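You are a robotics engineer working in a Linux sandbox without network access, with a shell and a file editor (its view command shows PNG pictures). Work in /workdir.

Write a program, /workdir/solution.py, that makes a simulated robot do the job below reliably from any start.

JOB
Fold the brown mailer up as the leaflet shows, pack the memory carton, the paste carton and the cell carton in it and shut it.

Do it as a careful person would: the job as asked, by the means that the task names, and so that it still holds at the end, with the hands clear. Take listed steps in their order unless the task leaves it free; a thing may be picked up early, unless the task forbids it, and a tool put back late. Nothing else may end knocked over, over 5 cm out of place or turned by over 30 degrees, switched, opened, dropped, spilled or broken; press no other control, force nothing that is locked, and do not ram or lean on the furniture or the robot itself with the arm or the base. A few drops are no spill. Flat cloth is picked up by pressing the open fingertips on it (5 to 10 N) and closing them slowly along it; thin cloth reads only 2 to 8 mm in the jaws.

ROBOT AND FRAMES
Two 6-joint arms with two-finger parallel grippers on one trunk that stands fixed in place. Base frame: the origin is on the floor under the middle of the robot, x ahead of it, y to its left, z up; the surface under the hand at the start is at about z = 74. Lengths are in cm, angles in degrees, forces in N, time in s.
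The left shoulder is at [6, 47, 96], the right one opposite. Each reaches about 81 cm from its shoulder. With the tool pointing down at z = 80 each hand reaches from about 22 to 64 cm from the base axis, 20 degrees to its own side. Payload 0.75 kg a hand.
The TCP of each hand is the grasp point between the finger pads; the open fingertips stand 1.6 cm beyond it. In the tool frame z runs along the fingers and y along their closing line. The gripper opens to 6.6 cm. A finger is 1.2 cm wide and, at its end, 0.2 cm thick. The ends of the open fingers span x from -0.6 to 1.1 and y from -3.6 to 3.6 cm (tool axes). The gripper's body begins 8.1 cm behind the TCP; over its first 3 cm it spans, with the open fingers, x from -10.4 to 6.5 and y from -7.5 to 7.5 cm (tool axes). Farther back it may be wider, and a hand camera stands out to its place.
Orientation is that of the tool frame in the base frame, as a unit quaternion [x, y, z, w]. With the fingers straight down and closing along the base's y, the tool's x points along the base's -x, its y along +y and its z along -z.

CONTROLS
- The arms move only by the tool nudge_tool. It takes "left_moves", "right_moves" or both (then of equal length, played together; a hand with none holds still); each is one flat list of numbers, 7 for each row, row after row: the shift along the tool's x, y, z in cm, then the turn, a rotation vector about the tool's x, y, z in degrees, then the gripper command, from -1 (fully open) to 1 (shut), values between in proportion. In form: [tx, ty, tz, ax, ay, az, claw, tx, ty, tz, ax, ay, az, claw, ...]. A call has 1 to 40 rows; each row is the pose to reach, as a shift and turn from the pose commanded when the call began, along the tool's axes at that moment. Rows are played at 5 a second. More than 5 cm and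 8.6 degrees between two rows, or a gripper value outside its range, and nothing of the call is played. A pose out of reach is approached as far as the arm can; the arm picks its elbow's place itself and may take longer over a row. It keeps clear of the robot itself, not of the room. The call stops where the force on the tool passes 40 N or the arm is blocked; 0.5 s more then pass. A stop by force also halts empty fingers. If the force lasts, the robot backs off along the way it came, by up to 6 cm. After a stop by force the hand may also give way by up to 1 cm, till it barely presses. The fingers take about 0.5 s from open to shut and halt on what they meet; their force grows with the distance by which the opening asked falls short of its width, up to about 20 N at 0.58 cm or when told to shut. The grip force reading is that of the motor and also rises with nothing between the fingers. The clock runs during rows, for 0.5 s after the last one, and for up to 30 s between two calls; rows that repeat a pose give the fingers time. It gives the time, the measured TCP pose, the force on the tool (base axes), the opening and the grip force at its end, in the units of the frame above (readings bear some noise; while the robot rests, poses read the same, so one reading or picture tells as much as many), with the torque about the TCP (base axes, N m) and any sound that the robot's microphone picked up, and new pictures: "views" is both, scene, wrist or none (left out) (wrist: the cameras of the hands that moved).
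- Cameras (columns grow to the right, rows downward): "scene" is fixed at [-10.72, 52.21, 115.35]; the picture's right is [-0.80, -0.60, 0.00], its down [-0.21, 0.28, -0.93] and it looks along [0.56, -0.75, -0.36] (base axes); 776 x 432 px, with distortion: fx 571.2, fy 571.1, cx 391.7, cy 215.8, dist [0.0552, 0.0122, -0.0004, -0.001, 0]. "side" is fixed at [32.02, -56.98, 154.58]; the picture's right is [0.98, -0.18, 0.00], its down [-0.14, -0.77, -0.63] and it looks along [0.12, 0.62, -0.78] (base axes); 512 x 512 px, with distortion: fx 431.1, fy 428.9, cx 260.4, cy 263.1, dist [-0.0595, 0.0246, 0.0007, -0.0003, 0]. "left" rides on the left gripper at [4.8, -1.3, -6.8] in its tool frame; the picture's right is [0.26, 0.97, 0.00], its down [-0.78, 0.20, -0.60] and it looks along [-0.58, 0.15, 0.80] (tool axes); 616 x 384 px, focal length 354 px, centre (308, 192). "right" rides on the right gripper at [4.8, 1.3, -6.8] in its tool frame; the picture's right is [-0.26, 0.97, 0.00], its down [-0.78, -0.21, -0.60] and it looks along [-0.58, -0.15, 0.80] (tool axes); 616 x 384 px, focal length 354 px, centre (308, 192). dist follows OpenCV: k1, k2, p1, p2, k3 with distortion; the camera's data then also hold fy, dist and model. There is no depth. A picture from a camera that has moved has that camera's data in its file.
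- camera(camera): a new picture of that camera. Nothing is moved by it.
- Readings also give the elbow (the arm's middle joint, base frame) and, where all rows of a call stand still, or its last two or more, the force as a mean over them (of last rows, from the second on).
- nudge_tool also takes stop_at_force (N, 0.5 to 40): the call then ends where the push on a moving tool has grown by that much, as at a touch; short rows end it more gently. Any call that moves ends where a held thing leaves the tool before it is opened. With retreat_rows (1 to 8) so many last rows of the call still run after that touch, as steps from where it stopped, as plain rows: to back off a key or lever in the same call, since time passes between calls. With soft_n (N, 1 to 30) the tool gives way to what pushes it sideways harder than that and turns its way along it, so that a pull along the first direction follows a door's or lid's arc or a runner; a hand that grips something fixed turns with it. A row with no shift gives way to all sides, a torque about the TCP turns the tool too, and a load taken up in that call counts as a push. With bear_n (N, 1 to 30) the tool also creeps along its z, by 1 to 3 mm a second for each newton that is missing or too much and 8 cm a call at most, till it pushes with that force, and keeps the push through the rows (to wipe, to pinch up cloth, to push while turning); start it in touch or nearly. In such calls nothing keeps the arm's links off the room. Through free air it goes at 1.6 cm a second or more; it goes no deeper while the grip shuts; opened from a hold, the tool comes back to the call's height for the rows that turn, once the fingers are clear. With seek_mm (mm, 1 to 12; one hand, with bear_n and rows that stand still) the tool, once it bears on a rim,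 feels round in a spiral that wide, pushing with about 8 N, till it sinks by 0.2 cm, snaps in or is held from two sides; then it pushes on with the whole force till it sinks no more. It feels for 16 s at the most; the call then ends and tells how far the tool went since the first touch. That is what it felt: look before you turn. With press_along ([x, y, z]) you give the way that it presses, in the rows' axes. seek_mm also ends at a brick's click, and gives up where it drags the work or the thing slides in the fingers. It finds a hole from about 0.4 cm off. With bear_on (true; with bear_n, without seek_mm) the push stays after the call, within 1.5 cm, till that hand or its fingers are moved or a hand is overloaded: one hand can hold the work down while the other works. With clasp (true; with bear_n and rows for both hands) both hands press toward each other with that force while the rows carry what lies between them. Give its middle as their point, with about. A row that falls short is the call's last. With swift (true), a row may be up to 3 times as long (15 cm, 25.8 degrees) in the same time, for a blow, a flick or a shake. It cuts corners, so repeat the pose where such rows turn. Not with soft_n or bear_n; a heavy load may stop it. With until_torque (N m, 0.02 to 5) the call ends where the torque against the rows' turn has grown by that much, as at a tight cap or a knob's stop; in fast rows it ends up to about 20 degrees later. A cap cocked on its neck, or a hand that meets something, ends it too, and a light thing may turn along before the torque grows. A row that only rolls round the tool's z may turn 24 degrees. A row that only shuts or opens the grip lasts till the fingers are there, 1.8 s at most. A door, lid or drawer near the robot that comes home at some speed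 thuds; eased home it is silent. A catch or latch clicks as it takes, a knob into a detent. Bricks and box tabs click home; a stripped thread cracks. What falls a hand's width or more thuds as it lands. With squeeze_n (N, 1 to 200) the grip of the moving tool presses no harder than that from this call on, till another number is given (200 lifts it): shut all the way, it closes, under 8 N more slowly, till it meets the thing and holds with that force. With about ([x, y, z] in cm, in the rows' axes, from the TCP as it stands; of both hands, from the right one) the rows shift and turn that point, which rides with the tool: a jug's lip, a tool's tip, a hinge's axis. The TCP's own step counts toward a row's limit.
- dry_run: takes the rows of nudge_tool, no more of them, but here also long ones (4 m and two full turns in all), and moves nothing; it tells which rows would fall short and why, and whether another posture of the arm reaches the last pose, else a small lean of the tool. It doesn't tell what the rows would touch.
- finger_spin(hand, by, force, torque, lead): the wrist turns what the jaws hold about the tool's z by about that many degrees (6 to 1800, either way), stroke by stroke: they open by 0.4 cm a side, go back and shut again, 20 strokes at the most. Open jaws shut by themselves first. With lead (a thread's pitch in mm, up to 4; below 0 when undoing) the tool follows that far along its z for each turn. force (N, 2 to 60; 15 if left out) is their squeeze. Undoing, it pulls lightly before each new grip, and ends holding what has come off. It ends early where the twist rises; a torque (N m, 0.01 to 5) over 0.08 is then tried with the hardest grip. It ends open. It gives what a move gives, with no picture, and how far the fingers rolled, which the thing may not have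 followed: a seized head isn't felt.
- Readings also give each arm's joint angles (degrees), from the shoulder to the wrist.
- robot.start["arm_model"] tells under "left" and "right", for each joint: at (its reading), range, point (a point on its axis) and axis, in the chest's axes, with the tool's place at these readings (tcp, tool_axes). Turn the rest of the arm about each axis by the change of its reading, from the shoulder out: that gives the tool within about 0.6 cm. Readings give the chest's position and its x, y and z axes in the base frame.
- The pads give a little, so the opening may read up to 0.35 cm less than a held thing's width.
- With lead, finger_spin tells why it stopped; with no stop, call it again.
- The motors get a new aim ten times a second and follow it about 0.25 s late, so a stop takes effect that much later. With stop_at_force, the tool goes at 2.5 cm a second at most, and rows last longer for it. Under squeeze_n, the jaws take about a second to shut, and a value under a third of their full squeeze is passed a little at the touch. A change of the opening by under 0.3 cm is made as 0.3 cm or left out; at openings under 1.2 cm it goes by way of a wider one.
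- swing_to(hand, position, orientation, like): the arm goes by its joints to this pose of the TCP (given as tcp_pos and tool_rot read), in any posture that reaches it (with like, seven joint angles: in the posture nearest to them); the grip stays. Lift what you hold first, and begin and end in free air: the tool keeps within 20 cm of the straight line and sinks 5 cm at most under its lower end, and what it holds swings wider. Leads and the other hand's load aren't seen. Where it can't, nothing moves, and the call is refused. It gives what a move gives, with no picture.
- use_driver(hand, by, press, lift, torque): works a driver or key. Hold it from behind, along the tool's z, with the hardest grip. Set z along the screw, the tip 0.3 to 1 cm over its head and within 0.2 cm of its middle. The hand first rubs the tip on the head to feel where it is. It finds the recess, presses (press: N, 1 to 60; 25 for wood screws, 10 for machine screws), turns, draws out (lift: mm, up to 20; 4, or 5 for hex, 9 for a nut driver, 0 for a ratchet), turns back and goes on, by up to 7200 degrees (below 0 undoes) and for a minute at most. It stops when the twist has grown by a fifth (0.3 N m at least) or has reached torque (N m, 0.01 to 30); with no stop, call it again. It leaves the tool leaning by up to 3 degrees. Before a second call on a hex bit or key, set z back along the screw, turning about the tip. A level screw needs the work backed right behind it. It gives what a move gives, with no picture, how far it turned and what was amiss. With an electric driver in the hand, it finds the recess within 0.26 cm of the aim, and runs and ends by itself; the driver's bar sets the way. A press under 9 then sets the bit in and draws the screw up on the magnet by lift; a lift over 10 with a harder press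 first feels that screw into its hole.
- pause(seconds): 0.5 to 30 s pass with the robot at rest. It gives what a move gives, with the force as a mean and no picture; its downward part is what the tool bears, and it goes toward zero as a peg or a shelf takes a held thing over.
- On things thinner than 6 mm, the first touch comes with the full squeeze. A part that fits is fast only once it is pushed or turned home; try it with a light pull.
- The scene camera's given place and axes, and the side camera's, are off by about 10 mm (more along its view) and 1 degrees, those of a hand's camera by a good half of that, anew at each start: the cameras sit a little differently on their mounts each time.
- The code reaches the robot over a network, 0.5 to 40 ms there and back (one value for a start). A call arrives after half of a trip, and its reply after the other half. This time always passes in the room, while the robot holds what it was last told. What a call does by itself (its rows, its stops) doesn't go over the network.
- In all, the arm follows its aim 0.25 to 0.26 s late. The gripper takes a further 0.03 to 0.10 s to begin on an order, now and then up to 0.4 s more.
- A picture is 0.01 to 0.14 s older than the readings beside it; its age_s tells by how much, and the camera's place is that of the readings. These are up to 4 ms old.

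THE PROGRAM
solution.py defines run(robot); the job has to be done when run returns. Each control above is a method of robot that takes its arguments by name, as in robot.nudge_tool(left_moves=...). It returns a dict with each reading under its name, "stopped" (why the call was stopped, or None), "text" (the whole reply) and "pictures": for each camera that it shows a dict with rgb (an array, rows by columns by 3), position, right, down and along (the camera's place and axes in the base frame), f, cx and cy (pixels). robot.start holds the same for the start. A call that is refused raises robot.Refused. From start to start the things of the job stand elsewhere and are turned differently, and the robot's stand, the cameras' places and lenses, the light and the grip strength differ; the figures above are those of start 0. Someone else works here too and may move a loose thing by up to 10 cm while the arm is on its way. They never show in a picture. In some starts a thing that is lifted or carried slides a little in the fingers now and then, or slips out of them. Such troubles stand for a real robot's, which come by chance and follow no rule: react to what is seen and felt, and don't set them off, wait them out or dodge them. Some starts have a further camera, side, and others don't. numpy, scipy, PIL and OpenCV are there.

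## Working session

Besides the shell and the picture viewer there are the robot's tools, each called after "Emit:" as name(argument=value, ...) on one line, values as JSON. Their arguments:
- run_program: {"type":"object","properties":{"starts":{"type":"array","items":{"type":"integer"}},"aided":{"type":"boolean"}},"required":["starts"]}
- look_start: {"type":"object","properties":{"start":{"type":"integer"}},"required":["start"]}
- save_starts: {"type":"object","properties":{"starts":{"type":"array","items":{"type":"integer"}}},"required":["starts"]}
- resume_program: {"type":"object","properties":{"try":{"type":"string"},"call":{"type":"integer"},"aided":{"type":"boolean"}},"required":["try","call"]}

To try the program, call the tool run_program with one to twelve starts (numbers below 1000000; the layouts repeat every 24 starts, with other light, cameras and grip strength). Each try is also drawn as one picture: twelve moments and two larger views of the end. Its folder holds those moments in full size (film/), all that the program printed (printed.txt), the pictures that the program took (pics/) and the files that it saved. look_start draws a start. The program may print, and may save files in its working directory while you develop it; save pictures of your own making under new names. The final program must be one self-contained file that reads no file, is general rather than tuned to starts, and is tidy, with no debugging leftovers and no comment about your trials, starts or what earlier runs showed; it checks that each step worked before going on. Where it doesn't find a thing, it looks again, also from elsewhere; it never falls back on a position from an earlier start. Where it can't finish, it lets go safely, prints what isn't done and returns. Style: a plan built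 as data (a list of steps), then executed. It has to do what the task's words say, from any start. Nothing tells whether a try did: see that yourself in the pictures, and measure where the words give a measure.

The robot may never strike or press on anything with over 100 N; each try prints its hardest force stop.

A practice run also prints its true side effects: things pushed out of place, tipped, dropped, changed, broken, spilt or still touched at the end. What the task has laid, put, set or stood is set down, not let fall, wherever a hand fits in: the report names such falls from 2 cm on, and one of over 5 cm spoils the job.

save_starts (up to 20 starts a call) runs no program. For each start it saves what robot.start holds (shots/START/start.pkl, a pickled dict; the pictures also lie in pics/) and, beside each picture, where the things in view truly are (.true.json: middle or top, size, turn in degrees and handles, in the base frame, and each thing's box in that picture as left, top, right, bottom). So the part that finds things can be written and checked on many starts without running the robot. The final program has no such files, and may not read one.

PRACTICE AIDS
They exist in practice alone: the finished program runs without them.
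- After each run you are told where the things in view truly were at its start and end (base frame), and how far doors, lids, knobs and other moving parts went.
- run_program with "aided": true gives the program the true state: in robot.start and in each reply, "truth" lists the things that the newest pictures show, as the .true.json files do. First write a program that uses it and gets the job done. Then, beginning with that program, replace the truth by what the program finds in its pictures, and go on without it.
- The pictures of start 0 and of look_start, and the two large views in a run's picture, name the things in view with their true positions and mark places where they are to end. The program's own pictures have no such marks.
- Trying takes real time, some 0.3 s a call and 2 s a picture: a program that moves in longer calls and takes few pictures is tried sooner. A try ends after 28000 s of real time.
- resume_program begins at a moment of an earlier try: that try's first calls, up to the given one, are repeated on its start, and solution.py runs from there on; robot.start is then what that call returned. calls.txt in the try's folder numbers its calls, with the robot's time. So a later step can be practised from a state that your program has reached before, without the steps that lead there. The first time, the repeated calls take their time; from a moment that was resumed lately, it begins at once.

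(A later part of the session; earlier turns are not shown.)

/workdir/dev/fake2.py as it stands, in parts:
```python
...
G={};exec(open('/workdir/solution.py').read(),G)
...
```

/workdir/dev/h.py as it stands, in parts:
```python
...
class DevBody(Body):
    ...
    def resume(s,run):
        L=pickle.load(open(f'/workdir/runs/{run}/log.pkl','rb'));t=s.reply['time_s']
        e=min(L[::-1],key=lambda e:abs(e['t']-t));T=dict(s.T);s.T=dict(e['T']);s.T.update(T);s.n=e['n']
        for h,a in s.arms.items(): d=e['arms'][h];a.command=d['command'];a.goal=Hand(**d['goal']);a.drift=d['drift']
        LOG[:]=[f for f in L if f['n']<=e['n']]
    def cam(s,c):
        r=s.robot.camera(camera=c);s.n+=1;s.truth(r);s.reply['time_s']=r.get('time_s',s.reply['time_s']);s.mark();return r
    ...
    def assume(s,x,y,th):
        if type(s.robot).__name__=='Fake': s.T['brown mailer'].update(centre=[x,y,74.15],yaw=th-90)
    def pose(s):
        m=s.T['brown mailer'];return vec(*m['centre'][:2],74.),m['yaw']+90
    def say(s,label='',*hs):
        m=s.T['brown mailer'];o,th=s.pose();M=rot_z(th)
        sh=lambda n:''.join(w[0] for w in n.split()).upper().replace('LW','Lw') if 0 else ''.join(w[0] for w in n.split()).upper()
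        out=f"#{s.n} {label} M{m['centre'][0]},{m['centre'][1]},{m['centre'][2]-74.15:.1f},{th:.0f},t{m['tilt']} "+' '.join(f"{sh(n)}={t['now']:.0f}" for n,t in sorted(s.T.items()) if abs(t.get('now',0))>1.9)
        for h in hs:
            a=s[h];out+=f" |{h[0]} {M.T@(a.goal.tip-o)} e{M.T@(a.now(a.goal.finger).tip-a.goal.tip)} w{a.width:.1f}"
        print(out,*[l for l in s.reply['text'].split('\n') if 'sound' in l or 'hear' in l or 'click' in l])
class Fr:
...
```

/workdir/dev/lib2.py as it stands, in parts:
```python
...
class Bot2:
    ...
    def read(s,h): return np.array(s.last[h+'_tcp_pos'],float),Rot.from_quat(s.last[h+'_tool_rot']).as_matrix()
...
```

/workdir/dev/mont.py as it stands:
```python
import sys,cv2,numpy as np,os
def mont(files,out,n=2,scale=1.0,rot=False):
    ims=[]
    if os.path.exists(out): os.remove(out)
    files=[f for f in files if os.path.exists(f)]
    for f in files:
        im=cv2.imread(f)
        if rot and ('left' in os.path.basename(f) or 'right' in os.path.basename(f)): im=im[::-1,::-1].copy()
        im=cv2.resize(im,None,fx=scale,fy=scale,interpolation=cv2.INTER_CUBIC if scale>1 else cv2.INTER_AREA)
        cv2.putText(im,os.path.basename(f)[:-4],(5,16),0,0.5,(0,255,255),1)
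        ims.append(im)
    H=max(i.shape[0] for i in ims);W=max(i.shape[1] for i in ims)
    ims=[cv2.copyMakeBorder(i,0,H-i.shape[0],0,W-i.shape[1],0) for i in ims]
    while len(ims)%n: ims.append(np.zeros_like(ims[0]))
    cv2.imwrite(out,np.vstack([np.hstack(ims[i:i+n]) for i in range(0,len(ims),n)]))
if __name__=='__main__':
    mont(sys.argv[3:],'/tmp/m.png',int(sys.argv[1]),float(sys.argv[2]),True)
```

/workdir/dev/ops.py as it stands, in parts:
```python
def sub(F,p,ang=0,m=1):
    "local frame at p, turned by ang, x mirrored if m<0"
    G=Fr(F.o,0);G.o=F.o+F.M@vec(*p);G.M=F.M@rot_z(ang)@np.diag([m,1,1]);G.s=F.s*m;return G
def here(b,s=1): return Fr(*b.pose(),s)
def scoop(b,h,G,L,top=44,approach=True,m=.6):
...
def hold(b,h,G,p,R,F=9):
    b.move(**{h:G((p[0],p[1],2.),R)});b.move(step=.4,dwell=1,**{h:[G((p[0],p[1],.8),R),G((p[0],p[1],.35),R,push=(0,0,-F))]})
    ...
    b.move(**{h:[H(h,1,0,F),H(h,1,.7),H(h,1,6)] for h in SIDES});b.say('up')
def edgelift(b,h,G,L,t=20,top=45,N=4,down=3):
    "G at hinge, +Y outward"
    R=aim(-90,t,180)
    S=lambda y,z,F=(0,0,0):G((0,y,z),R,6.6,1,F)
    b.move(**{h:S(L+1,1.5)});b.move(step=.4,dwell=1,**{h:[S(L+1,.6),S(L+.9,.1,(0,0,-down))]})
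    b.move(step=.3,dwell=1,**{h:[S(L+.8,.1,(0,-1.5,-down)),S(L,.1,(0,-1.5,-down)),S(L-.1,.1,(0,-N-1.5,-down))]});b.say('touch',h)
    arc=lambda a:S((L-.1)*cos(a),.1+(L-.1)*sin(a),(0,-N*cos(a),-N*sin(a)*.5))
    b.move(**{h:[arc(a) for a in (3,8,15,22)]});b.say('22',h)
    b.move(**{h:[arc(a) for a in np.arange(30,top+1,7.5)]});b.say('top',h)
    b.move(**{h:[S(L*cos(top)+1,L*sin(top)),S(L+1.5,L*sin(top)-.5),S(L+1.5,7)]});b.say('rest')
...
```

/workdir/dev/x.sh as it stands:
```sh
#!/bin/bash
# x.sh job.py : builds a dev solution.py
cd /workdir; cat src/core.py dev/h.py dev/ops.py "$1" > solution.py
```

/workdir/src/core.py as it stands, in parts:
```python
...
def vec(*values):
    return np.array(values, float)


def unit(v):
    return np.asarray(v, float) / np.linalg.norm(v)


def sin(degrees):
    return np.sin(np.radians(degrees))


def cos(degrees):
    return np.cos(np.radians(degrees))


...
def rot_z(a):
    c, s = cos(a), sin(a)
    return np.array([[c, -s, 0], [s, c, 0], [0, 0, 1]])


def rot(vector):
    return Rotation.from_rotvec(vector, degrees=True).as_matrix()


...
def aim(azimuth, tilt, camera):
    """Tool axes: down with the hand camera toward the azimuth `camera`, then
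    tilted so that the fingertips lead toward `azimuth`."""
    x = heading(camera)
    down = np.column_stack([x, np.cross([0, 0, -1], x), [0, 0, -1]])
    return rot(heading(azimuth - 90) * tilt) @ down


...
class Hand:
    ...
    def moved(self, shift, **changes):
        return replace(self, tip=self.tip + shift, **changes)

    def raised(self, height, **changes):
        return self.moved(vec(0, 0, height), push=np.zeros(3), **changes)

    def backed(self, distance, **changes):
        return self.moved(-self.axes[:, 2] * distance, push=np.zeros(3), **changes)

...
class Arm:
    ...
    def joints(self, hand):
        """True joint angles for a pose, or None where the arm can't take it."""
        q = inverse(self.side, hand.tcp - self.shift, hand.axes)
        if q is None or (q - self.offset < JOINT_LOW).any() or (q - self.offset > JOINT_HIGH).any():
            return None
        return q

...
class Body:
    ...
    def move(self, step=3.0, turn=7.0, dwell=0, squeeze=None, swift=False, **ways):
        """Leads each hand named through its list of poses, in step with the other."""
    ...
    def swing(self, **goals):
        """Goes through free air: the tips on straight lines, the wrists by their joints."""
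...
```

View /tmp/m.png

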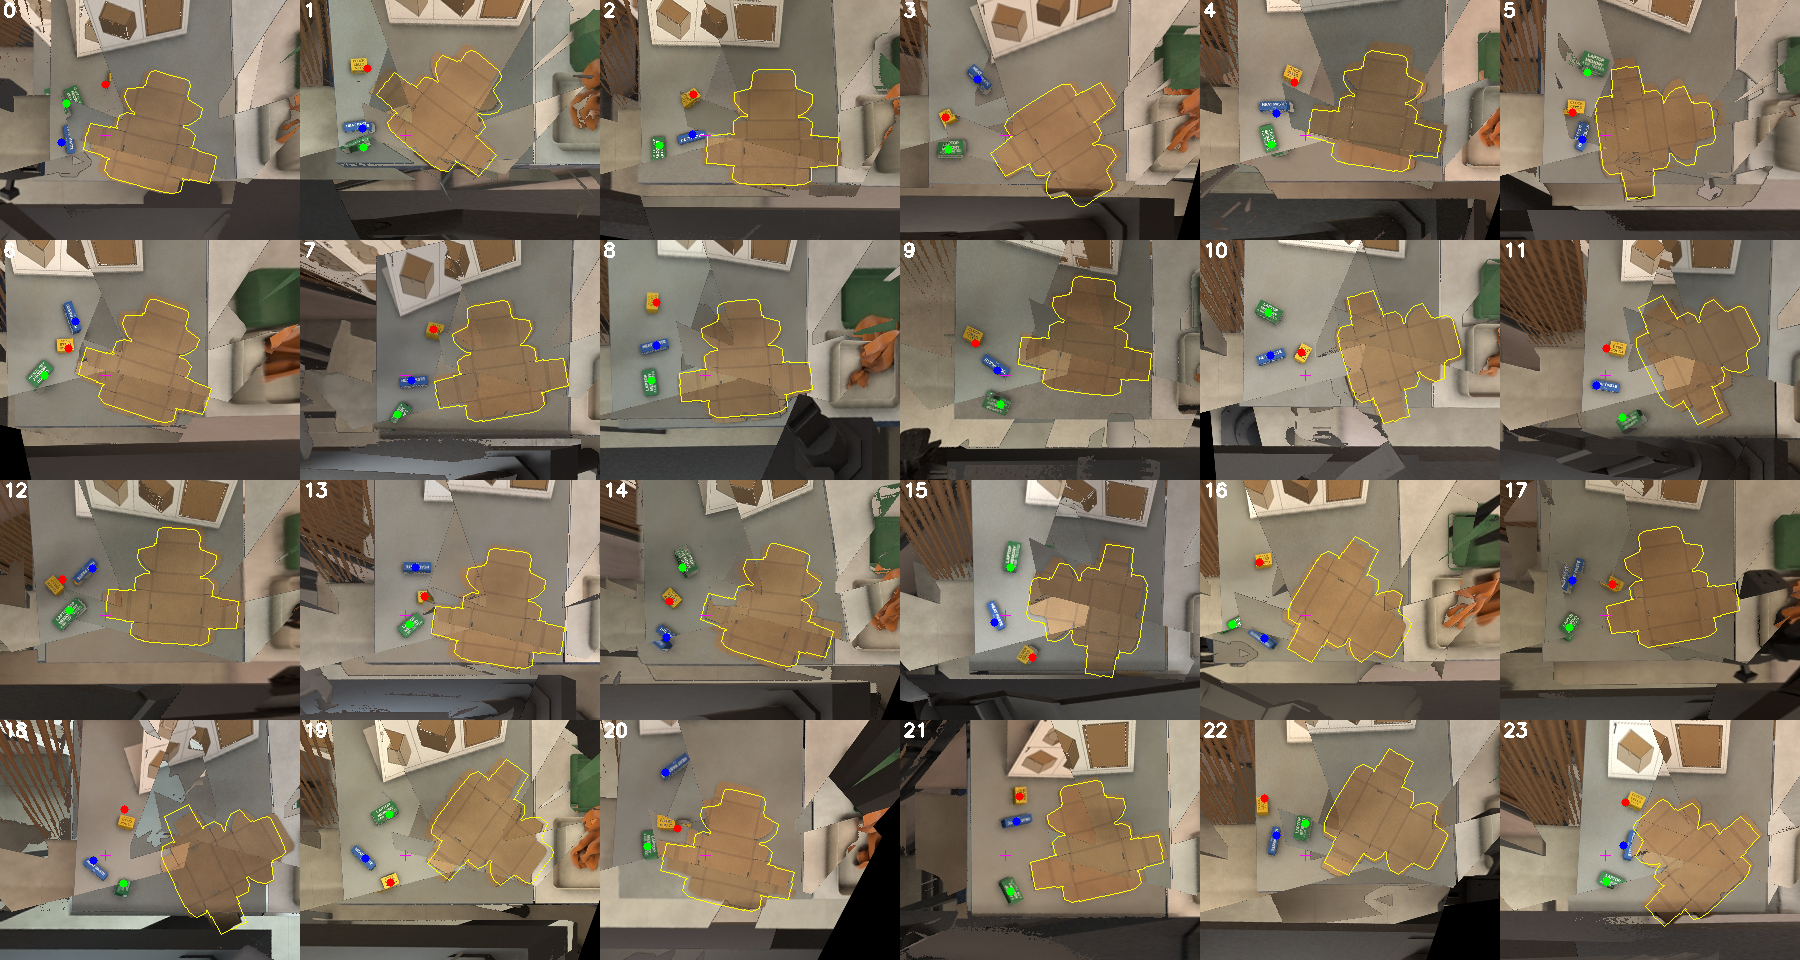

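```bash
cd /workdir; python3 - <<'E'
import re
s=open('dev/ops.py').read()
i=s.index('def edgelift');s=s[:i]
open('dev/ops_old.py','w').write(open('dev/ops.py').read())
s+='''def turned(g,p,v):
    R=rot(v);return replace(g,tip=p+R@(g.tip-p),axes=R@g.axes)
def take(b,h,G,L,a0,t=40,w=2.4):
    "pinch a flap standing at a0; ends with the flap at 90-t"
    E=lambda a:vec(0,L*cos(a),.15+L*sin(a));R=aim(-90,t,180);d=min((E(a0)[2]-.2)/cos(t),2.)
    P=lambda a,w,shut=False,out=0,up=0:G(E(a)+R[:,2]*d+vec(0,out,up),R,w,1,shut=shut)
    wa=lambda a:d*np.tan(np.radians(max(90-t-a,0)))+.3;w0=min(wa(a0)+w,6.6)
    b.move(dwell=1,**{h:P(a0,w0,out=2.2,up=3)});b.move(step=.7,**{h:[P(a0,w0,out=2.2,up=.3),P(a0,w0,out=1.5),P(a0,w0)]})
    b.move(step=.8,**{h:[P(a,w0) for a in (20,25,30,35,40,50,60,70) if a0<a<=90-t-15]});b.say('under',h)
    a=90-t;g=G((0,(L-d-.5)*cos(a),.15+(L-d-.5)*sin(a)),R,.3,shut=True)
    b.move(step=.8,**{h:replace(g,width=2,shut=False)});b.move(squeeze=200,dwell=3,**{h:g});b.say('pinch',h)
'''
open('dev/ops.py','w').write(s)
E
cat > /tmp/j.py <<'E'
def job(b):
    F=here(b,1);G=sub(F,(2.5,15.82,0))
    scoop(b,'left',G,5.98);b.cam('left');take(b,'left',G,5.98,15)
    g=b['left'].goal;up=turned(g.raised(1.5),F.o+F.M@vec(-11,0,0),F.M@vec(0,-10,0))
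    fork=lambda a,r,y,w,t=60:F((5.15+r*cos(a),y,.15+r*sin(a)),aim(90,t,0)@rot_z(-a),w)
    b.swing(right=fork(0,19,-11,6).raised(9));b.move(left=up,dwell=2);b.cam('right');b.cam('scene');b.say('lifted','left')
    for n in('tuck flap','lid','right lid wing'): print(n,b.T.get(n,{}).get('centre'))
E
dev/x.sh /tmp/j.py; python3 dev/fake2.py 20 | cut -c1-150
```

```text
FAILED the left arm can't reach [40.5  7.3 74.3]
#4 fail M34.5,-7.5,-0.1,-13,t0  |l [ 2.5 15.7  0.3] e[-0.5  0.8 -1.3] w5.9 |r [-0.  -2.3 25.8] e[0. 0. 0.] w6.6
```

```bash
cd /workdir; cat >> dev/ops.py <<'E'
def ride(g,F,G):
    "pose g carried along from frame F to G"
    R=G.M@F.M.T;return replace(g,tip=G.o+R@(g.tip-F.o),axes=R@g.axes)
def at(x,y,th,s=1): return Fr(vec(x,y,74),th,s)
def blend(a,c,u,s=1): return at(*(vec(*a)*(1-u)+vec(*c)*u),s)
def pose3(b): o,th=b.pose();return (o[0],o[1],th)
def forkpose(F,a,r,y,w,t=60,z=0,az=-90,cam=0): return F((5.15+r*cos(a),y,.15+r*sin(a)+z),aim(az,t,cam+az+90)@rot_z(a),w)
E
cat > /tmp/j.py <<'E'
def job(b):
    F=here(b,-1);G=sub(F,(2.5,15.82,0))
    scoop(b,'right',G,5.98);b.cam('right');take(b,'right',G,5.98,15)
    g=b['right'].goal;p0=pose3(b);p1=(37,-13,20)
    b.move(step=2,right=[ride(g.raised(.3),at(*p0),blend(p0,p1,u)) for u in np.linspace(0,1,6)]);b.assume(*p1);b.say('carried','right')
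    F=at(*p1);g=ride(g,at(*p0),F);up=turned(g.raised(1.),F.o+F.M@vec(-11,0,0),F.M@vec(0,-12,0))
    b.swing(left=forkpose(F,0,19,11,5).raised(9));b.move(right=up,dwell=2);b.cam('left');b.cam('scene');b.say('lifted','right')
    for n in('tuck flap','lid','left lid wing'): print(n,b.T.get(n,{}).get('centre'))
    for cam in(0,180):
      for a,u in((0,0),(45,0),(90,.5),(135,1),(170,1)): print(cam,a,b['left'].joints(forkpose(blend(p1,(44,-11,-20),u),a,19,4.5,3,cam=cam)))
E
dev/x.sh /tmp/j.py; python3 dev/fake2.py 20 | cut -c1-150
```

```text
#5 scoop w0=5.9 M34.5,-7.5,-0.1,-13,t0  |r [  2.5 -15.7   0.3] e[-0.5 -1.9  1.1] w0.0
#6 rest M34.5,-7.5,-0.1,-13,t0 
#10 under M34.5,-7.5,-0.1,-13,t0  |r [  2.5 -19.5   2.1] e[0.5 0.3 0.5] w4.1
#12 pinch M34.5,-7.5,-0.1,-13,t0  |r [  2.5 -18.1   2.9] e[-0.1  0.1 -0.2] w5.9
#13 carried M37,-13,0.0,20,t0  |r [  2.5 -18.1   3.2] e[ 0.  -0.  -0.2] w0.0
#17 lifted M37,-13,0.0,20,t0  |r [  1.4 -18.1   6.6] e[ 0.  -0.   0.4] w0.0
tuck flap None
lid [50.6, -11.1, 74.1]
left lid wing None
0 0 [ 34.3  65.8  60.9  92.2  30.4 157.6]
0 45 [ 39.3  43.7  77.3  84.   26.4 125.1]
0 90 [42.9 42.5 67.8 67.4 43.4 91.5]
0 135 [42.  42.9 78.8 72.4 57.4 24.5]
0 170 [ 44.5  48.7  91.8  87.   52.1 -32.8]
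180 0 [ 33.8  66.5  59.3  90.4  30.8 -20.6]
180 45 [ 39.   44.   75.8  81.6  26.8 -52.4]
180 90 [ 43.2  42.5  66.7  66.3  43.6 -86.8]
180 135 [  42.4   41.9   79.9   72.6   57.1 -155.5]
180 170 [ 44.9  47.9  93.3  87.9  51.8 146.2]
```

Emit:
run_program(starts=[20], aided=true)

```text
start 20: the program ran to its end; ended at 31 s after 17 calls; force stops 0; side effects: wj mailer right inner is still touched; picture: runs/036_start20/film.png
truly, at the start (base frame, cm): brown mailer middle [34.5, -7.5, 74.1], turned -103.0 degrees; memory carton middle [42.7, 19.2, 74.8], turned -171.0 degrees; brown mailer inside top [34.9, -7.6, 74.3], turned -103.0 degrees; paste carton middle [67.5, 13.2, 74.9], turned 131.0 degrees; cell carton middle [48.7, 9.3, 74.8], turned 88.0 degrees; brown mailer back wall middle [42.6, -9.3, 74.1], turned to -0.0 degrees (shut 90.0, open 0.0); brown mailer front wall middle [26.5, -5.7, 74.1], turned to 0.0 degrees (shut 90.0, open 0.0); brown mailer right outer wall middle [31.9, -19.3, 74.1], turned to -0.0 degrees (shut 90.0, open 0.0); brown mailer right back ear middle [40.1, -19.8, 74.1], turned to 0.0 degrees (shut 90.0, open 0.0); brown mailer right front ear middle [24.2, -16.3, 74.1], turned to -0.0 degrees (shut 90.0, open 0.0); brown mailer right wall top middle [31.2, -22.7, 74.1], turned to -0.0 degrees (shut 90.0, open 0.0); brown mailer left outer wall middle [37.1, 4.2, 74.1], turned to -0.0 degrees (shut 90.0, open 0.0); brown mailer left back ear middle [44.8, 1.2, 74.1], turned to 0.0 degrees (shut 90.0, open 0.0); brown mailer left front ear middle [28.9, 4.7, 74.1], turned to -0.0 degrees (shut 90.0, open 0.0); brown mailer lid middle [50.6, -11.1, 74.1], turned to -0.0 degrees (shut 90.0, open 0.0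); brown mailer right inner wall middle [30.4, -26.0, 74.1], turned to -0.0 degrees (shut 90.0, open 0.0)
truly, at the end (base frame, cm): brown mailer middle [36.9, -13.7, 75.9], turned -71.0 degrees; memory carton middle [42.7, 19.2, 74.8], turned -171.0 degrees; brown mailer inside top [37.3, -13.5, 76.2], turned -71.0 degrees; paste carton middle [67.5, 13.2, 74.9], turned 131.0 degrees; cell carton middle [48.7, 9.3, 74.8], turned 88.0 degrees; brown mailer right inner wall middle [42.3, -30.6, 78.8], turned to 35.9 degrees (shut 90.0, open 0.0); brown mailer right wall top middle [42.0, -28.3, 76.5], turned to 8.3 degrees (shut 90.0, open 0.0); brown mailer left lid wing middle [48.9, 1.1, 79.0], turned to 0.4 degrees (shut 90.0, open 0.0); brown mailer right outer wall middle [40.9, -25.0, 76.2], turned to 4.3 degrees (shut 90.0, open 0.0); brown mailer right back ear middle [48.1, -21.1, 77.5], turned to 0.4 degrees (shut 90.0, open 0.0); brown mailer tuck flap middle [59.4, -5.8, 80.3], turned to -0.0 degrees (shut 90.0, open 0.0); brown mailer right front ear middle [32.9, -26.5, 74.6], turned to 0.3 degrees (shut 90.0, open 0.0); brown mailer lid middle [52.2, -8.3, 78.9], turned to 0.0 degrees (shut 90.0, open 0.0); brown mailer left back ear middle [40.9, -0.9, 77.5], turned to 0.5 degrees (shut 90.0, open 0.0); brown mailer right lid wing middle [55.5, -17.8, 78.9], turned to 0.4 degrees (shut 90.0, open 0.0); brown mailer back wall middle [44.6, -10.9, 77.5], turned to -0.3 degrees (shut 90.0, open 0.0)
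truly, parts that move: brown mailer back wall turns from 90 (shut) to 0 (open) degrees: -0 at the start, -0.3 to 0.1 on the way, -0.3 at the end; brown mailer front wall turns from 90 (shut) to 0 (open) degrees: 0 at the start, 0 to 0.1 on the way, 0.1 at the end; brown mailer right outer wall turns from 90 (shut) to 0 (open) degrees: -0 at the start, -0.2 to 4.3 on the way, 4.3 at the end; brown mailer right back ear turns from 90 (shut) to 0 (open) degrees: 0 at the start, 0 to 0.4 on the way, 0.4 at the end; brown mailer right front ear turns from 90 (shut) to 0 (open) degrees: -0 at the start, -0 to 0.3 on the way, 0.3 at the end; brown mailer right wall top turns from 90 (shut) to 0 (open) degrees: -0 at the start, -0.5 to 8.3 on the way, 8.3 at the end; brown mailer left outer wall turns from 90 (shut) to 0 (open) degrees: -0 at the start, -0 to -0 on the way, -0 at the end; brown mailer left back ear turns from 90 (shut) to 0 (open) degrees: 0 at the start, 0 to 0.5 on the way, 0.5 at the end
#5 scoop w0=5.78 M34.7,-7.5,0.0,-13,t0 RIW=44 |r [  2.3 -15.8   0.3] e[-0.1 -0.1  0.1] w5.8
#6 rest M34.7,-7.4,0.0,-13,t0 RIW=16
#10 under M34.9,-6.8,0.3,-12,t1 RIW=18 ROW=3 |r [  1.9 -20.3   2.1] e[0.  0.2 0.3] w4.1
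#12 pinch M35.0,-6.0,0.0,-12,t0 RIW=35 RWT=7 |r [  2.  -19.7   2.9] e[-0.1  0.6  0.4] w0.3
#13 carried M36.9,-13.0,0.0,20,t0 RIW=38 RWT=7 |r [  2.1 -19.7   3.2] e[-0.1  0.9  0.2] w0.2
#17 lifted M36.9,-13.7,1.8,19,t11 RIW=36 ROW=4 RWT=8 |r [  1.6 -19.    6.5] e[-0.1  0.5 -0.2] w0.2
tuck flap [59.4, -5.8, 80.3]
lid [52.2, -8.3, 78.9]
left lid wing [48.9, 1.1, 79.0]
0 0 [ 34.3  65.8  60.9  92.2  30.4 157.6]
0 45 [ 39.3  43.7  77.3  84.   26.4 125.1]
0 90 [42.9 42.5 67.8 67.4 43.4 91.5]
0 135 [42.  42.9 78.8 72.4 57.4 24.5]
0 170 [ 44.5  48.7  91.8  87.   52.1 -32.8]
180 0 [ 33.8  66.5  59.3  90.4  30.8 -20.6]
180 45 [ 39.   44.   75.8  81.6  26.8 -52.4]
180 90 [ 43.2  42.5  66.7  66.3  43.6 -86.8]
180 135 [  42.4   41.9   79.9   72.6   57.1 -155.5]
180 170 [ 44.9  47.9  93.3  87.9  51.8 146.2]
```

```bash
cd /workdir; cat >> dev/ops.py <<'E'
def backwall(b,p1,p2,top=172,r=19):
    F=at(*p1);g=b['right'].goal;up=turned(g.raised(.7),F.o+F.M@vec(-11,0,0),F.M@vec(0,-10,0))
    lift=lambda h:turned(h.raised(.3),F.o+F.M@vec(-11,0,0),F.M@vec(0,-10,0))
    b.swing(left=forkpose(F,0,r,11.5,5).raised(9));b.move(right=up,left=lift(forkpose(F,0,r,11.5,5,65)))
    b.move(step=2,left=[lift(forkpose(F,0,r,4.,5,65,-.5)),lift(forkpose(F,0,r,4.,2.5,65,-.5))]);b.say('fork','left')
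    b.move(step=2,left=forkpose(F,20,r,4.,2.5,65),right=g);b.say('20','left')
    u=lambda a:np.clip((a-60)/70,0,1)
    for A in ([30,40,50,60],[70,80,90,100],[110,120,130,140],[150,160,top]):
        b.move(left=[forkpose(blend(p1,p2,u(a)),a,r-.4,4.,2.5,65 if a<150 else 60) for a in A],right=[ride(g,F,blend(p1,p2,u(a))) for a in A]);b.assume(*(vec(*p1)*(1-u(A[-1]))+vec(*p2)*u(A[-1])));b.cam('scene');b.say(str(A[-1]),'left','right')
    F=at(*p2);b.move(left=[forkpose(F,a,r-.4,4.,2.5,65) for a in (160,150,140,130,120,110,100,90)]);b.move(left=forkpose(F,90,r,12,5,65));b.cam('scene');b.say('rest')
E
cat > /tmp/j.py <<'E'
def job(b):
    b.resume('036_start20');backwall(b,pose3(b),(44,-11,-20))
E
dev/x.sh /tmp/j.py; python3 dev/fake2.py 20 036 13 | cut -c1-150
```

```text
#16 fork M36.9,-13.0,0.0,20,t0 RIW=38 RWT=7 |l [23.6  4.   6.1] e[-0.  -0.1 -0.3] w2.5
#17 20 M36.9,-13.0,0.0,20,t0 RIW=38 RWT=7 |l [23.   4.   6.6] e[-0.1 -0.1 -0.2] w2.5
#19 60 M36.9,-13.0,0.0,20,t0 RIW=38 RWT=7 |l [14.5  4.  16.3] e[-0.1  0.   0.6] w2.5 |r [  2.1 -19.7   3.2] e[ 0.   0.  -0.2] w0.0
#21 100 M40.957142857142856,-11.857142857142858,0.0,-3,t0 RIW=38 RWT=7 |l [ 1.9  4.  18.5] e[-0.1 -0.1 -0.2] w2.5 |r [  2.1 -19.7   3.2] e[0.  0.  0.4
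#23 140 M44.0,-11.0,0.0,-20,t0 RIW=38 RWT=7 |l [-9.1  4.  12.1] e[-0.  -0.1  0.6] w2.5 |r [  2.1 -19.7   3.2] e[-0.  -0.   0.3] w0.0
#25 172 M44.0,-11.0,0.0,-20,t0 RIW=38 RWT=7 |l [-13.3   4.    2.7] e[-0.3  0.1 -0.6] w2.5 |r [  2.1 -19.7   3.2] e[-0.  -0.   0.3] w0.0
FAILED the left arm can't reach [48.7 -8.5 92.6]
#25 fail M44.0,-11.0,0.0,-20,t0 RIW=38 RWT=7 |l [-13.3   4.    2.7] e[-0.3  0.1 -0.6] w2.5 |r [  2.1 -19.7   3.2] e[-0.  -0.   0.3] w0.0
```

```bash
cd /workdir; sed -i 's/for a in (160,150,140,130,120,110,100,90)\]);b.move(left=forkpose(F,90,r,12,5,65))/for a in (160,150,140,130,120,110,100)]);b.move(left=forkpose(F,100,r,12,5,65))/' dev/ops.py; sed -i 's/(44,-11,-20)/(43,-10,-8)/' /tmp/j.py; dev/x.sh /tmp/j.py; python3 dev/fake2.py 20 036 13 | cut -c1-100 | tail -2
```

```text
#25 172 M43.0,-10.0,0.0,-8,t0 RIW=38 RWT=7 |l [-13.3   4.    2.7] e[-0.4  0.1 -0.5] w2.5 |r [  2.1 -
#28 rest M43.0,-10.0,0.0,-8,t0 RIW=38 RWT=7
```

Emit:
resume_program(try="036_start20", call=13, aided=true)

```text
start 20: the program ran to its end; ended at 47 s after 15 calls; force stops 0; side effects: wj mailer right inner is still touched; picture: runs/037_start20/film.png
truly, at the start (base frame, cm): brown mailer middle [34.5, -7.5, 74.1], turned -103.0 degrees; memory carton middle [42.7, 19.2, 74.8], turned -171.0 degrees; brown mailer inside top [34.9, -7.6, 74.3], turned -103.0 degrees; paste carton middle [67.5, 13.2, 74.9], turned 131.0 degrees; cell carton middle [48.7, 9.3, 74.8], turned 88.0 degrees; brown mailer back wall middle [42.6, -9.3, 74.1], turned to -0.0 degrees (shut 90.0, open 0.0); brown mailer front wall middle [26.5, -5.7, 74.1], turned to 0.0 degrees (shut 90.0, open 0.0); brown mailer right outer wall middle [31.9, -19.3, 74.1], turned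 to -0.0 degrees (shut 90.0, open 0.0); brown mailer right back ear middle [40.1, -19.8, 74.1], turned to 0.0 degrees (shut 90.0, open 0.0); brown mailer right front ear middle [24.2, -16.3, 74.1], turned to -0.0 degrees (shut 90.0, open 0.0); brown mailer right wall top middle [31.2, -22.7, 74.1], turned to -0.0 degrees (shut 90.0, open 0.0); brown mailer left outer wall middle [37.1, 4.2, 74.1], turned to -0.0 degrees (shut 90.0, open 0.0); brown mailer left back ear middle [44.8, 1.2, 74.1], turned to 0.0 degrees (shut 90.0, open 0.0); brown mailer left front ear middle [28.9, 4.7, 74.1], turned to -0.0 degrees (shut 90.0, open 0.0); brown mailer lid middle [50.6, -11.1, 74.1], turned to -0.0 degrees (shut 90.0, open 0.0); brown mailer right inner wall middle [30.4, -26.0, 74.1], turned to -0.0 degrees (shut 90.0, open 0.0)
truly, at the end (base frame, cm): brown mailer middle [41.3, -10.8, 74.3], turned -93.0 degrees; memory carton middle [42.7, 19.2, 74.8], turned -171.0 degrees; brown mailer inside top [41.7, -10.8, 74.5], turned -93.0 degrees; paste carton middle [67.5, 13.2, 74.9], turned 131.0 degrees; cell carton middle [49.0, 9.4, 74.8], turned 89.0 degrees; brown mailer right inner wall middle [40.4, -28.6, 76.7], turned to 41.5 degrees (shut 90.0, open 0.0); brown mailer right wall top middle [40.4, -26.2, 74.4], turned to 6.3 degrees (shut 90.0, open 0.0); brown mailer left lid wing middle [49.4, -1.2, 85.0], turned to 1.4 degrees (shut 90.0, open 0.0); brown mailer right outer wall middle [40.6, -22.8, 74.3], turned to -0.0 degrees (shut 90.0, open 0.0); brown mailer right back ear middle [47.0, -21.9, 76.9], turned to -1.3 degrees (shut 90.0, open 0.0); brown mailer right lid wing middle [48.3, -21.2, 85.0], turned to 0.4 degrees (shut 90.0, open 0.0);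 brown mailer right front ear middle [32.6, -21.0, 74.7], turned to 1.3 degrees (shut 90.0, open 0.0); brown mailer tuck flap middle [49.1, -11.2, 92.8], turned to 0.1 degrees (shut 90.0, open 0.0); brown mailer left back ear middle [48.2, -0.4, 76.9], turned to -1.3 degrees (shut 90.0, open 0.0); brown mailer lid middle [48.9, -11.2, 85.0], turned to 20.2 degrees (shut 90.0, open 0.0); brown mailer left wall top middle [42.2, 4.7, 74.3], turned to 0.3 degrees (shut 90.0, open 0.0)
truly, parts that move: brown mailer back wall turns from 90 (shut) to 0 (open) degrees: -0 at the start, -0.3 to 78.6 on the way, 78.6 at the end; brown mailer front wall turns from 90 (shut) to 0 (open) degrees: 0 at the start, 0 to 1.2 on the way, 1.2 at the end; brown mailer right outer wall turns from 90 (shut) to 0 (open) degrees: -0 at the start, -0.2 to 9.9 on the way, -0 at the end; brown mailer right back ear turns from 90 (shut) to 0 (open) degrees: 0 at the start, -3.7 to 1.9 on the way, -1.3 at the end; brown mailer right front ear turns from 90 (shut) to 0 (open) degrees: -0 at the start, -0 to 4 on the way, 1.3 at the end; brown mailer right wall top turns from 90 (shut) to 0 (open) degrees: -0 at the start, -0.5 to 12.4 on the way, 6.3 at the end; brown mailer left outer wall turns from 90 (shut) to 0 (open) degrees: -0 at the start, -0 to 0.1 on the way, 0 at the end; brown mailer left back ear turns from 90 (shut) to 0 (open) degrees: 0 at the start, -1.3 to 0.5 on the way, -1.3 at the end
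#16 fork M37.0,-13.7,1.3,19,t8 RIW=36 ROW=4 RWT=8 |l [23.7  5.1  6.1] e[ 0.2 -0.  -0.2] w2.5
#17 20 M37.0,-13.9,1.9,21,t10 BW=6 L=4 RFE=2 RIW=42 ROW=5 RWT=8 |l [23.3  4.5  6.6] e[-0.  -0.1 -0.2] w2.5
#19 60 M35.1,-15.8,6.2,29,t28 BW=11 L=8 RIW=48 ROW=10 RWT=12 |l [17.8  3.3 16.3] e[ 1.9  0.3 -0.9] w2.6 |r [  1.9 -18.2   3.2] e[0.1 0.6 0.2] w0.4
#21 100 M35.1,-14.2,2.1,21,t11 BW=62 L=11 RBE=-3 RFE=4 RIW=45 ROW=6 RWT=6 |l [ 9.   4.1 18.5] e[ 1.1  0.2 -0.7] w2.6 |r [  2.2 -18.7   3.2] e[0.1 0.1 0.3] w0.4
#23 140 M39.4,-11.1,0.3,2,t4 BW=62 LLW=-2 L=11 RFE=4 RIW=43 RWT=4 |l [-4.6  6.5 12.1] e[ 0.3 -0.  -0. ] w2.6 |r [  2.3 -18.8   3.2] e[0.2 0.1 0.5] w0.3
#25 172 M40.8,-11.0,-0.1,-1,t0 BW=62 L=46 RBE=-4 RFE=4 RIW=42 RWT=7 |l [-10.5   6.6   2.7] e[0.7 0.1 0.2] w2.4 |r [  1.9 -18.8   3.2] e[0.1 0.2 0.4] w0.2
#28 rest M41.3,-10.8,0.1,-3,t2 BW=79 L=20 RIW=42 RWT=6
```

```bash
cd /workdir; ls runs/037_start20/pics | tr '\n' ' '; python3 dev/mont.py 3 0.7 $(ls runs/037_start20/pics/*scene.png | tail -5) runs/037_start20/film/11*
```

```text
026_scene.json 026_scene.png 028_scene.json 028_scene.png 030_scene.json 030_scene.png 032_scene.json 032_scene.png 035_scene.json 035_scene.png 
```

View /tmp/m.png

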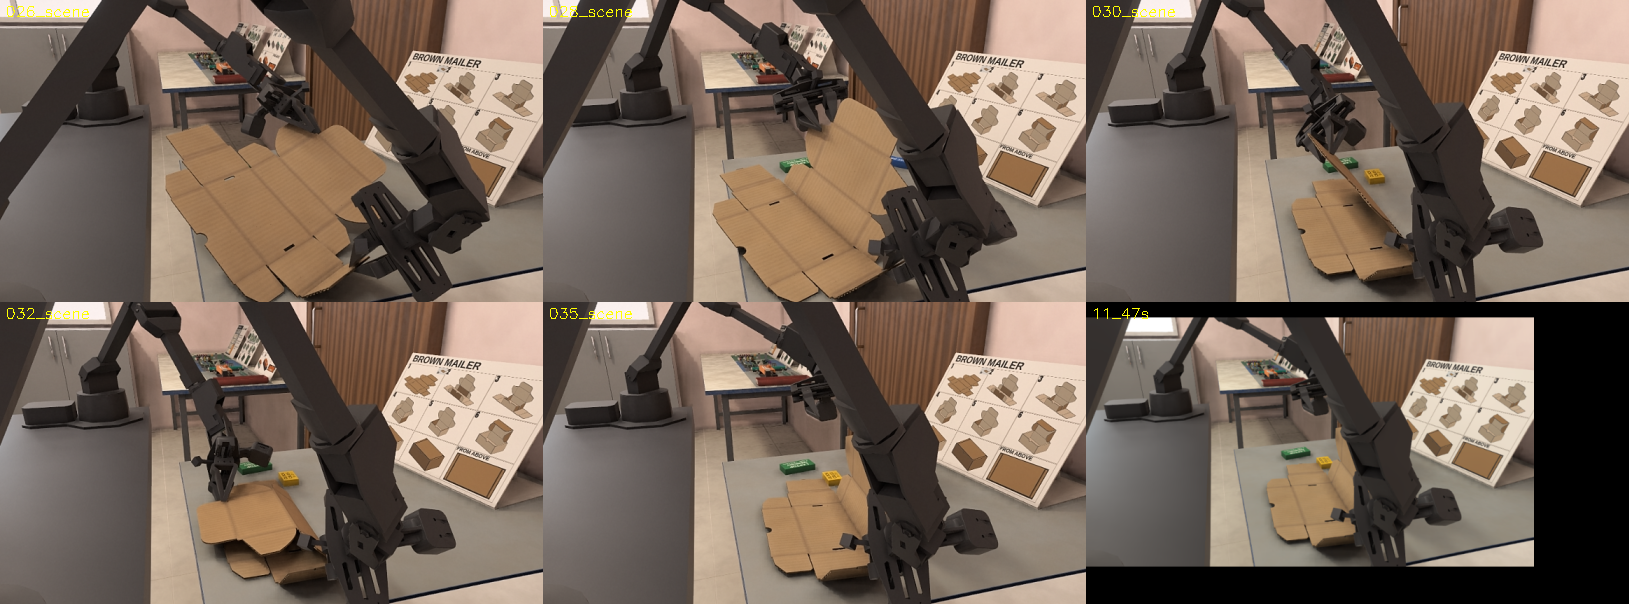

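```bash
cd /workdir
python3 - <<'E'
s=open('/workdir/dev/ops.py').read();i=s.index('def backwall(b');s=s[:i]
s+='''def look(b,label,*cams):
    for c in cams: b.cam(c)
    b.say(label,'left','right')
def padpose(F,a,r,y,w,t=65,z=0): return F((5.15+r*cos(a)+.15*sin(a),y,.15+r*sin(a)-.15*cos(a)+z),aim(-90,t,0)@rot_z(a),w,-1)
def backwall(b,p1,r=18.):
    F=at(*p1);FR=at(*p1,-1);g=b['right'].goal;tip=lambda h:turned(h.raised(.5,push=h.push),F.o+F.M@vec(-11,0,0),F.M@vec(0,-10,0))
    b.swing(left=padpose(F,0,r,11.5,5).raised(9));b.move(right=tip(g),left=tip(padpose(F,0,r,11.5,5,z=-2)))
    b.move(step=2,left=[tip(padpose(F,0,r,4.,5,z=-2))]);b.say('fork','left')
    b.move(step=1,left=padpose(F,11,r,4.,5),right=g.raised(-.3));o=replace(g,width=2.5,shut=False)
    b.move(right=[o,o,o.backed(3),o.backed(3).raised(5)]);b.say('let go','left')
    R=aim(-60,30,180);b.swing(right=FR((-3.5,5,5),R));hold(b,'right',FR,(-3.5,5),R,10);look(b,'hold','right')
    F=here(b) if 1 else F
    P=lambda a,t=65:padpose(F,a,r+1.8*a/175,4.,5,t)
    b.move(left=[P(a) for a in range(20,61,10)]);b.say('60','left')
    b.move(left=[P(a) for a in range(70,101,10)]+[P(105)]);look(b,'105','scene')
    g=b['right'].goal;b.move(right=[g.raised(.7),g.raised(2).moved(F.M@vec(0,-4,0)),g.raised(8).moved(F.M@vec(0,-14,0))]);b.say('off')
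    b.move(left=[P(115),P(125),P(135,60),P(145,50),P(155,40),P(165,27),P(173,15),P(177.5,10)],dwell=1);look(b,'177','right')
    b.move(left=[P(173,15),P(165,27),P(155,40),P(145,50),P(135,60),P(120),P(105),P(95)]);look(b,'95','right','scene')
'''
open('/workdir/dev/ops.py','w').write(s)
E
cat > /tmp/j.py <<'E'
def job(b):
    b.resume('036_start20');p0=pose3(b);p1=(40.5,-11,5);g=b['right'].goal
    b.move(step=2,right=[ride(g,at(*p0),blend(p0,p1,u)) for u in np.linspace(0,1,4)]);b.assume(*p1)
    backwall(b,p1)
E
dev/x.sh /tmp/j.py; python3 dev/fake2.py 20 036 13 | cut -c1-170
```

```text
FAILED the left arm can't reach [62.6  2.5 83. ]
#14 fail M40.5,-11,0.0,5,t0 RIW=38 RWT=7 |l [ 0.1 35.2 29.5] e[ 0. -0.  0.] w6.6 |r [  2.1 -19.7   3.2] e[0.1 0.  0.4] w0.0
```

```bash
cd /workdir; python3 - <<'E'
s=open('/workdir/dev/ops.py').read();i=s.index('def padpose');s=s[:i]
s+='''def facing(z,n):
    "tool axes with z along z and y as near to n as may be"
    y=unit(n-z*(n@z));return np.column_stack([np.cross(y,z),y,z])
def padpose(F,a,r,y,w,t=65,z=0,az=-90):
    n=vec(-sin(a),0,cos(a));return F(vec(5.15+r*cos(a),y,.15+r*sin(a)+z)-.15*n,facing(aim(az,t,0)[:,2],n),w,-1)
def backwall(b,p1,p2,r=18.):
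    F=at(*p1);FR=at(*p1,-1);g=b['right'].goal;tip=lambda h:turned(h.raised(.5,push=h.push),F.o+F.M@vec(-11,0,0),F.M@vec(0,-10,0))
    b.swing(left=padpose(F,0,r,11.5,5,az=-75).raised(9));b.move(right=tip(g),left=tip(padpose(F,0,r,11.5,5,z=-2,az=-75)))
    b.move(step=2,left=[tip(padpose(F,0,r,4.,5,z=-2,az=-75))]);b.say('fork','left')
    b.move(step=1,left=padpose(F,11,r,4.,5,az=-75),right=g.raised(-.3));o=replace(g,width=2.5,shut=False)
    b.move(right=[o,o,o.backed(3),o.backed(3).raised(5)]);b.say('let go','left')
    R=aim(-60,30,180);b.swing(right=FR((-3.5,5,5),R));hold(b,'right',FR,(-3.5,5),R,10);look(b,'hold','right')
    P=lambda a,F,t=65:padpose(F,a,r+1.5*a/140,4.,5,t,az=np.interp(a,[10,70],[-75,-90]))
    b.move(left=[P(a,F) for a in range(20,61,10)]);b.say('60','left')
    g=b['right'].goal;U=np.linspace(0,1,7);d=unit(vec(*p2)-vec(*p1))*5
    b.move(left=[P(60+45*u,blend(p1,p2,u)) for u in U],right=[replace(ride(g,F,blend(p1,p2,u)),push=g.push+d) for u in U]);b.assume(*p2);look(b,'105','scene')
    F=at(*p2);FR=at(*p2,-1)
    g=replace(b['right'].goal,push=g.push);b.move(right=[g,g.raised(.7),g.raised(2).moved(F.M@vec(0,-4,0)),g.raised(8).moved(F.M@vec(0,-14,0))]);b.say('off')
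    b.move(left=[P(a,F) for a in (115,125,135,142)]);look(b,'142','right')
    R=aim(-120,30,180);W=lambda a,z=0,f=0:FR(vec(5.15+4.8*cos(a),3,.15+4.8*sin(a))+(.4+z)*vec(sin(a),0,-cos(a)),R,push=f*vec(-sin(a),0,cos(a)))
    b.move(right=b['right'].goal.raised(8));b.swing(right=W(140,7));b.move(right=W(140,1.5))
    b.move(step=.7,dwell=2,right=[W(140),W(155,0,2),W(170,0,2),W(176,0,6)]);look(b,'flat','right','scene')
    b.move(right=[W(170),W(150),W(135,3),W(135,8),W(135,8).moved(F.M@vec(0,-16,0))]);b.move(left=[P(a,F) for a in (135,120,105,90,80)]);look(b,'80','right','scene')
'''
open('/workdir/dev/ops.py','w').write(s)
E
cat > /tmp/j.py <<'E'
def job(b):
    b.resume('036_start20');p0=pose3(b);p1=(37.5,-11,12);g=b['right'].goal
    b.move(step=2,right=[ride(g,at(*p0),blend(p0,p1,u)) for u in np.linspace(0,1,4)]);b.assume(*p1)
    backwall(b,p1,(43,-9,12))
E
dev/x.sh /tmp/j.py; python3 dev/fake2.py 20 036 13 | cut -c1-170
```

```text
Traceback (most recent call last):
  File "/workdir/dev/fake2.py", line 29, in <module>
    G['run'](Fake(int(a[1]),*((a[2],int(a[3])) if len(a)>2 else ())))
    ~~~~~~~~^^^^^^^^^^^^^^^^^^^^^^^^^^^^^^^^^^^^^^^^^^^^^^^^^^^^^^^^^
  File "<string>", line 382, in run
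  File "<string>", line 471, in job
  File "<string>", line 452, in backwall
  File "<string>", line 451, in <lambda>
  File "<string>", line 166, in raised
TypeError: Hand.moved() got multiple values for keyword argument 'push'
```

```bash
cd /workdir; sed -i 's/h.raised(.5,push=h.push)/h.raised(.5)/' dev/ops.py; dev/x.sh /tmp/j.py; python3 dev/fake2.py 20 036 13 | cut -c1-170
```

```text
#17 fork M37.5,-11,0.0,12,t0 RIW=38 RWT=7 |l [22.9  4.   4.5] e[-0.  -0.1 -0.3] w5.0
#19 let go M37.5,-11,0.0,12,t0 RIW=38 RWT=7 |l [22.8  4.   3.4] e[-0.1 -0.1 -0.2] w5.0
#23 hold M37.5,-11,0.0,12,t0 RIW=38 RWT=7 |l [22.8  4.   3.4] e[-0.1 -0.1 -0.2] w5.0 |r [-3.5 -5.   0.3] e[-1.1 -0.9 -1.4] w0.0
#24 60 M37.5,-11,0.0,12,t0 RIW=38 RWT=7 |l [14.6  4.  16.2] e[-0.3 -0.   0.6] w5.0
#26 105 M43,-9,0.0,12,t0 RIW=38 RWT=7 |l [ 0.3  4.  18.7] e[-0.1  0.1  0.6] w5.0 |r [-3.5 -5.   0.3] e[ 0.6 -1.3 -0.9] w0.0
#27 off M43,-9,0.0,12,t0 RIW=38 RWT=7
#29 142 M43,-9,0.0,12,t0 RIW=38 RWT=7 |l [-10.1   4.   12.3] e[-0.2  0.2 -0.6] w5.0 |r [ -3.5 -19.    8.3] e[0.  0.  0.5] w0.0
#35 flat M43,-9,0.0,12,t0 RIW=38 RWT=7 |l [-10.1   4.   12.3] e[-0.2  0.2 -0.6] w5.0 |r [ 0.4 -3.   0.9] e[-0.8 -1.2 -1.8] w0.0
#39 80 M43,-9,0.0,12,t0 RIW=38 RWT=7 |l [ 8.6  4.  18.7] e[-0.1 -0.2 -0.2] w5.0 |r [  7.7 -19.    9.5] e[-0.1 -0.1  0.5] w0.0
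```

```bash
cd /workdir; python3 - <<'E'
s=open('/workdir/dev/ops.py').read()
s=s.replace('''def padpose(F,a,r,y,w,t=65,z=0,az=-90):
    n=vec(-sin(a),0,cos(a));return F(vec(5.15+r*cos(a),y,.15+r*sin(a)+z)-.15*n,facing(aim(az,t,0)[:,2],n),w,-1)''','''def padpose(F,a,r,y,w,t=65,z=0,az=-90,lid=0,off=0):
    c=a+lid;n=vec(-sin(c),0,cos(c));return F(vec(5.15+6.3*cos(a)+(r-6.3)*cos(c),y,.15+6.3*sin(a)+(r-6.3)*sin(c)+z)-(.15+off)*n,facing(aim(az,t,0)[:,2],n),w,-1)''')
s=s.replace('''    b.move(step=.7,dwell=2,right=[W(140),W(155,0,2),W(170,0,2),W(176,0,6)]);look(b,'flat','right','scene')
    b.move(right=[W(170),W(150),W(135,3),W(135,8),W(135,8).moved(F.M@vec(0,-16,0))]);b.move(left=[P(a,F) for a in (135,120,105,90,80)]);look(b,'80','right','scene')''','''    Q=lambda a,l,off:padpose(F,a,r+1.7,4.,2.5,lid=l,off=off)
    b.move(step=.9,dwell=2,right=[W(140),W(155,0,2),W(170,0,2),W(176,0,6)],left=[Q(140,0,0),Q(155,-20,1.5),Q(170,-45,1.8),Q(176,-60,1.8)]);look(b,'flat','right','scene')
    b.move(right=[W(170),W(150),W(140,3)],left=[Q(170,-45,1.5),Q(150,-30,1),Q(140,-25,0)]);b.move(right=[W(135,8),W(135,8).moved(F.M@vec(0,-16,0))]);b.move(left=[Q(a,-25,0) for a in (135,120,105,90)]);look(b,'90','right','scene')''')
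open('/workdir/dev/ops.py','w').write(s)
E
dev/x.sh /tmp/j.py; python3 dev/fake2.py 20 036 13 | cut -c1-170 | tail -3
```

```text
#29 142 M43,-9,0.0,12,t0 RIW=38 RWT=7 |l [-10.1   4.   12.3] e[-0.2  0.2 -0.6] w5.0 |r [ -3.5 -19.    8.3] e[0.  0.  0.5] w0.0
#35 flat M43,-9,0.0,12,t0 RIW=38 RWT=7 |l [-5.3  4.  13.5] e[-0.1 -0.2 -0.1] w2.5 |r [ 0.4 -3.   0.9] e[-0.8 -1.2 -1.8] w0.0
#40 90 M43,-9,0.0,12,t0 RIW=38 RWT=7 |l [10.9  4.  18.5] e[-0.1 -0.1 -0.2] w2.5 |r [  7.7 -19.    9.5] e[-0.1 -0.1  0.5] w0.0
```

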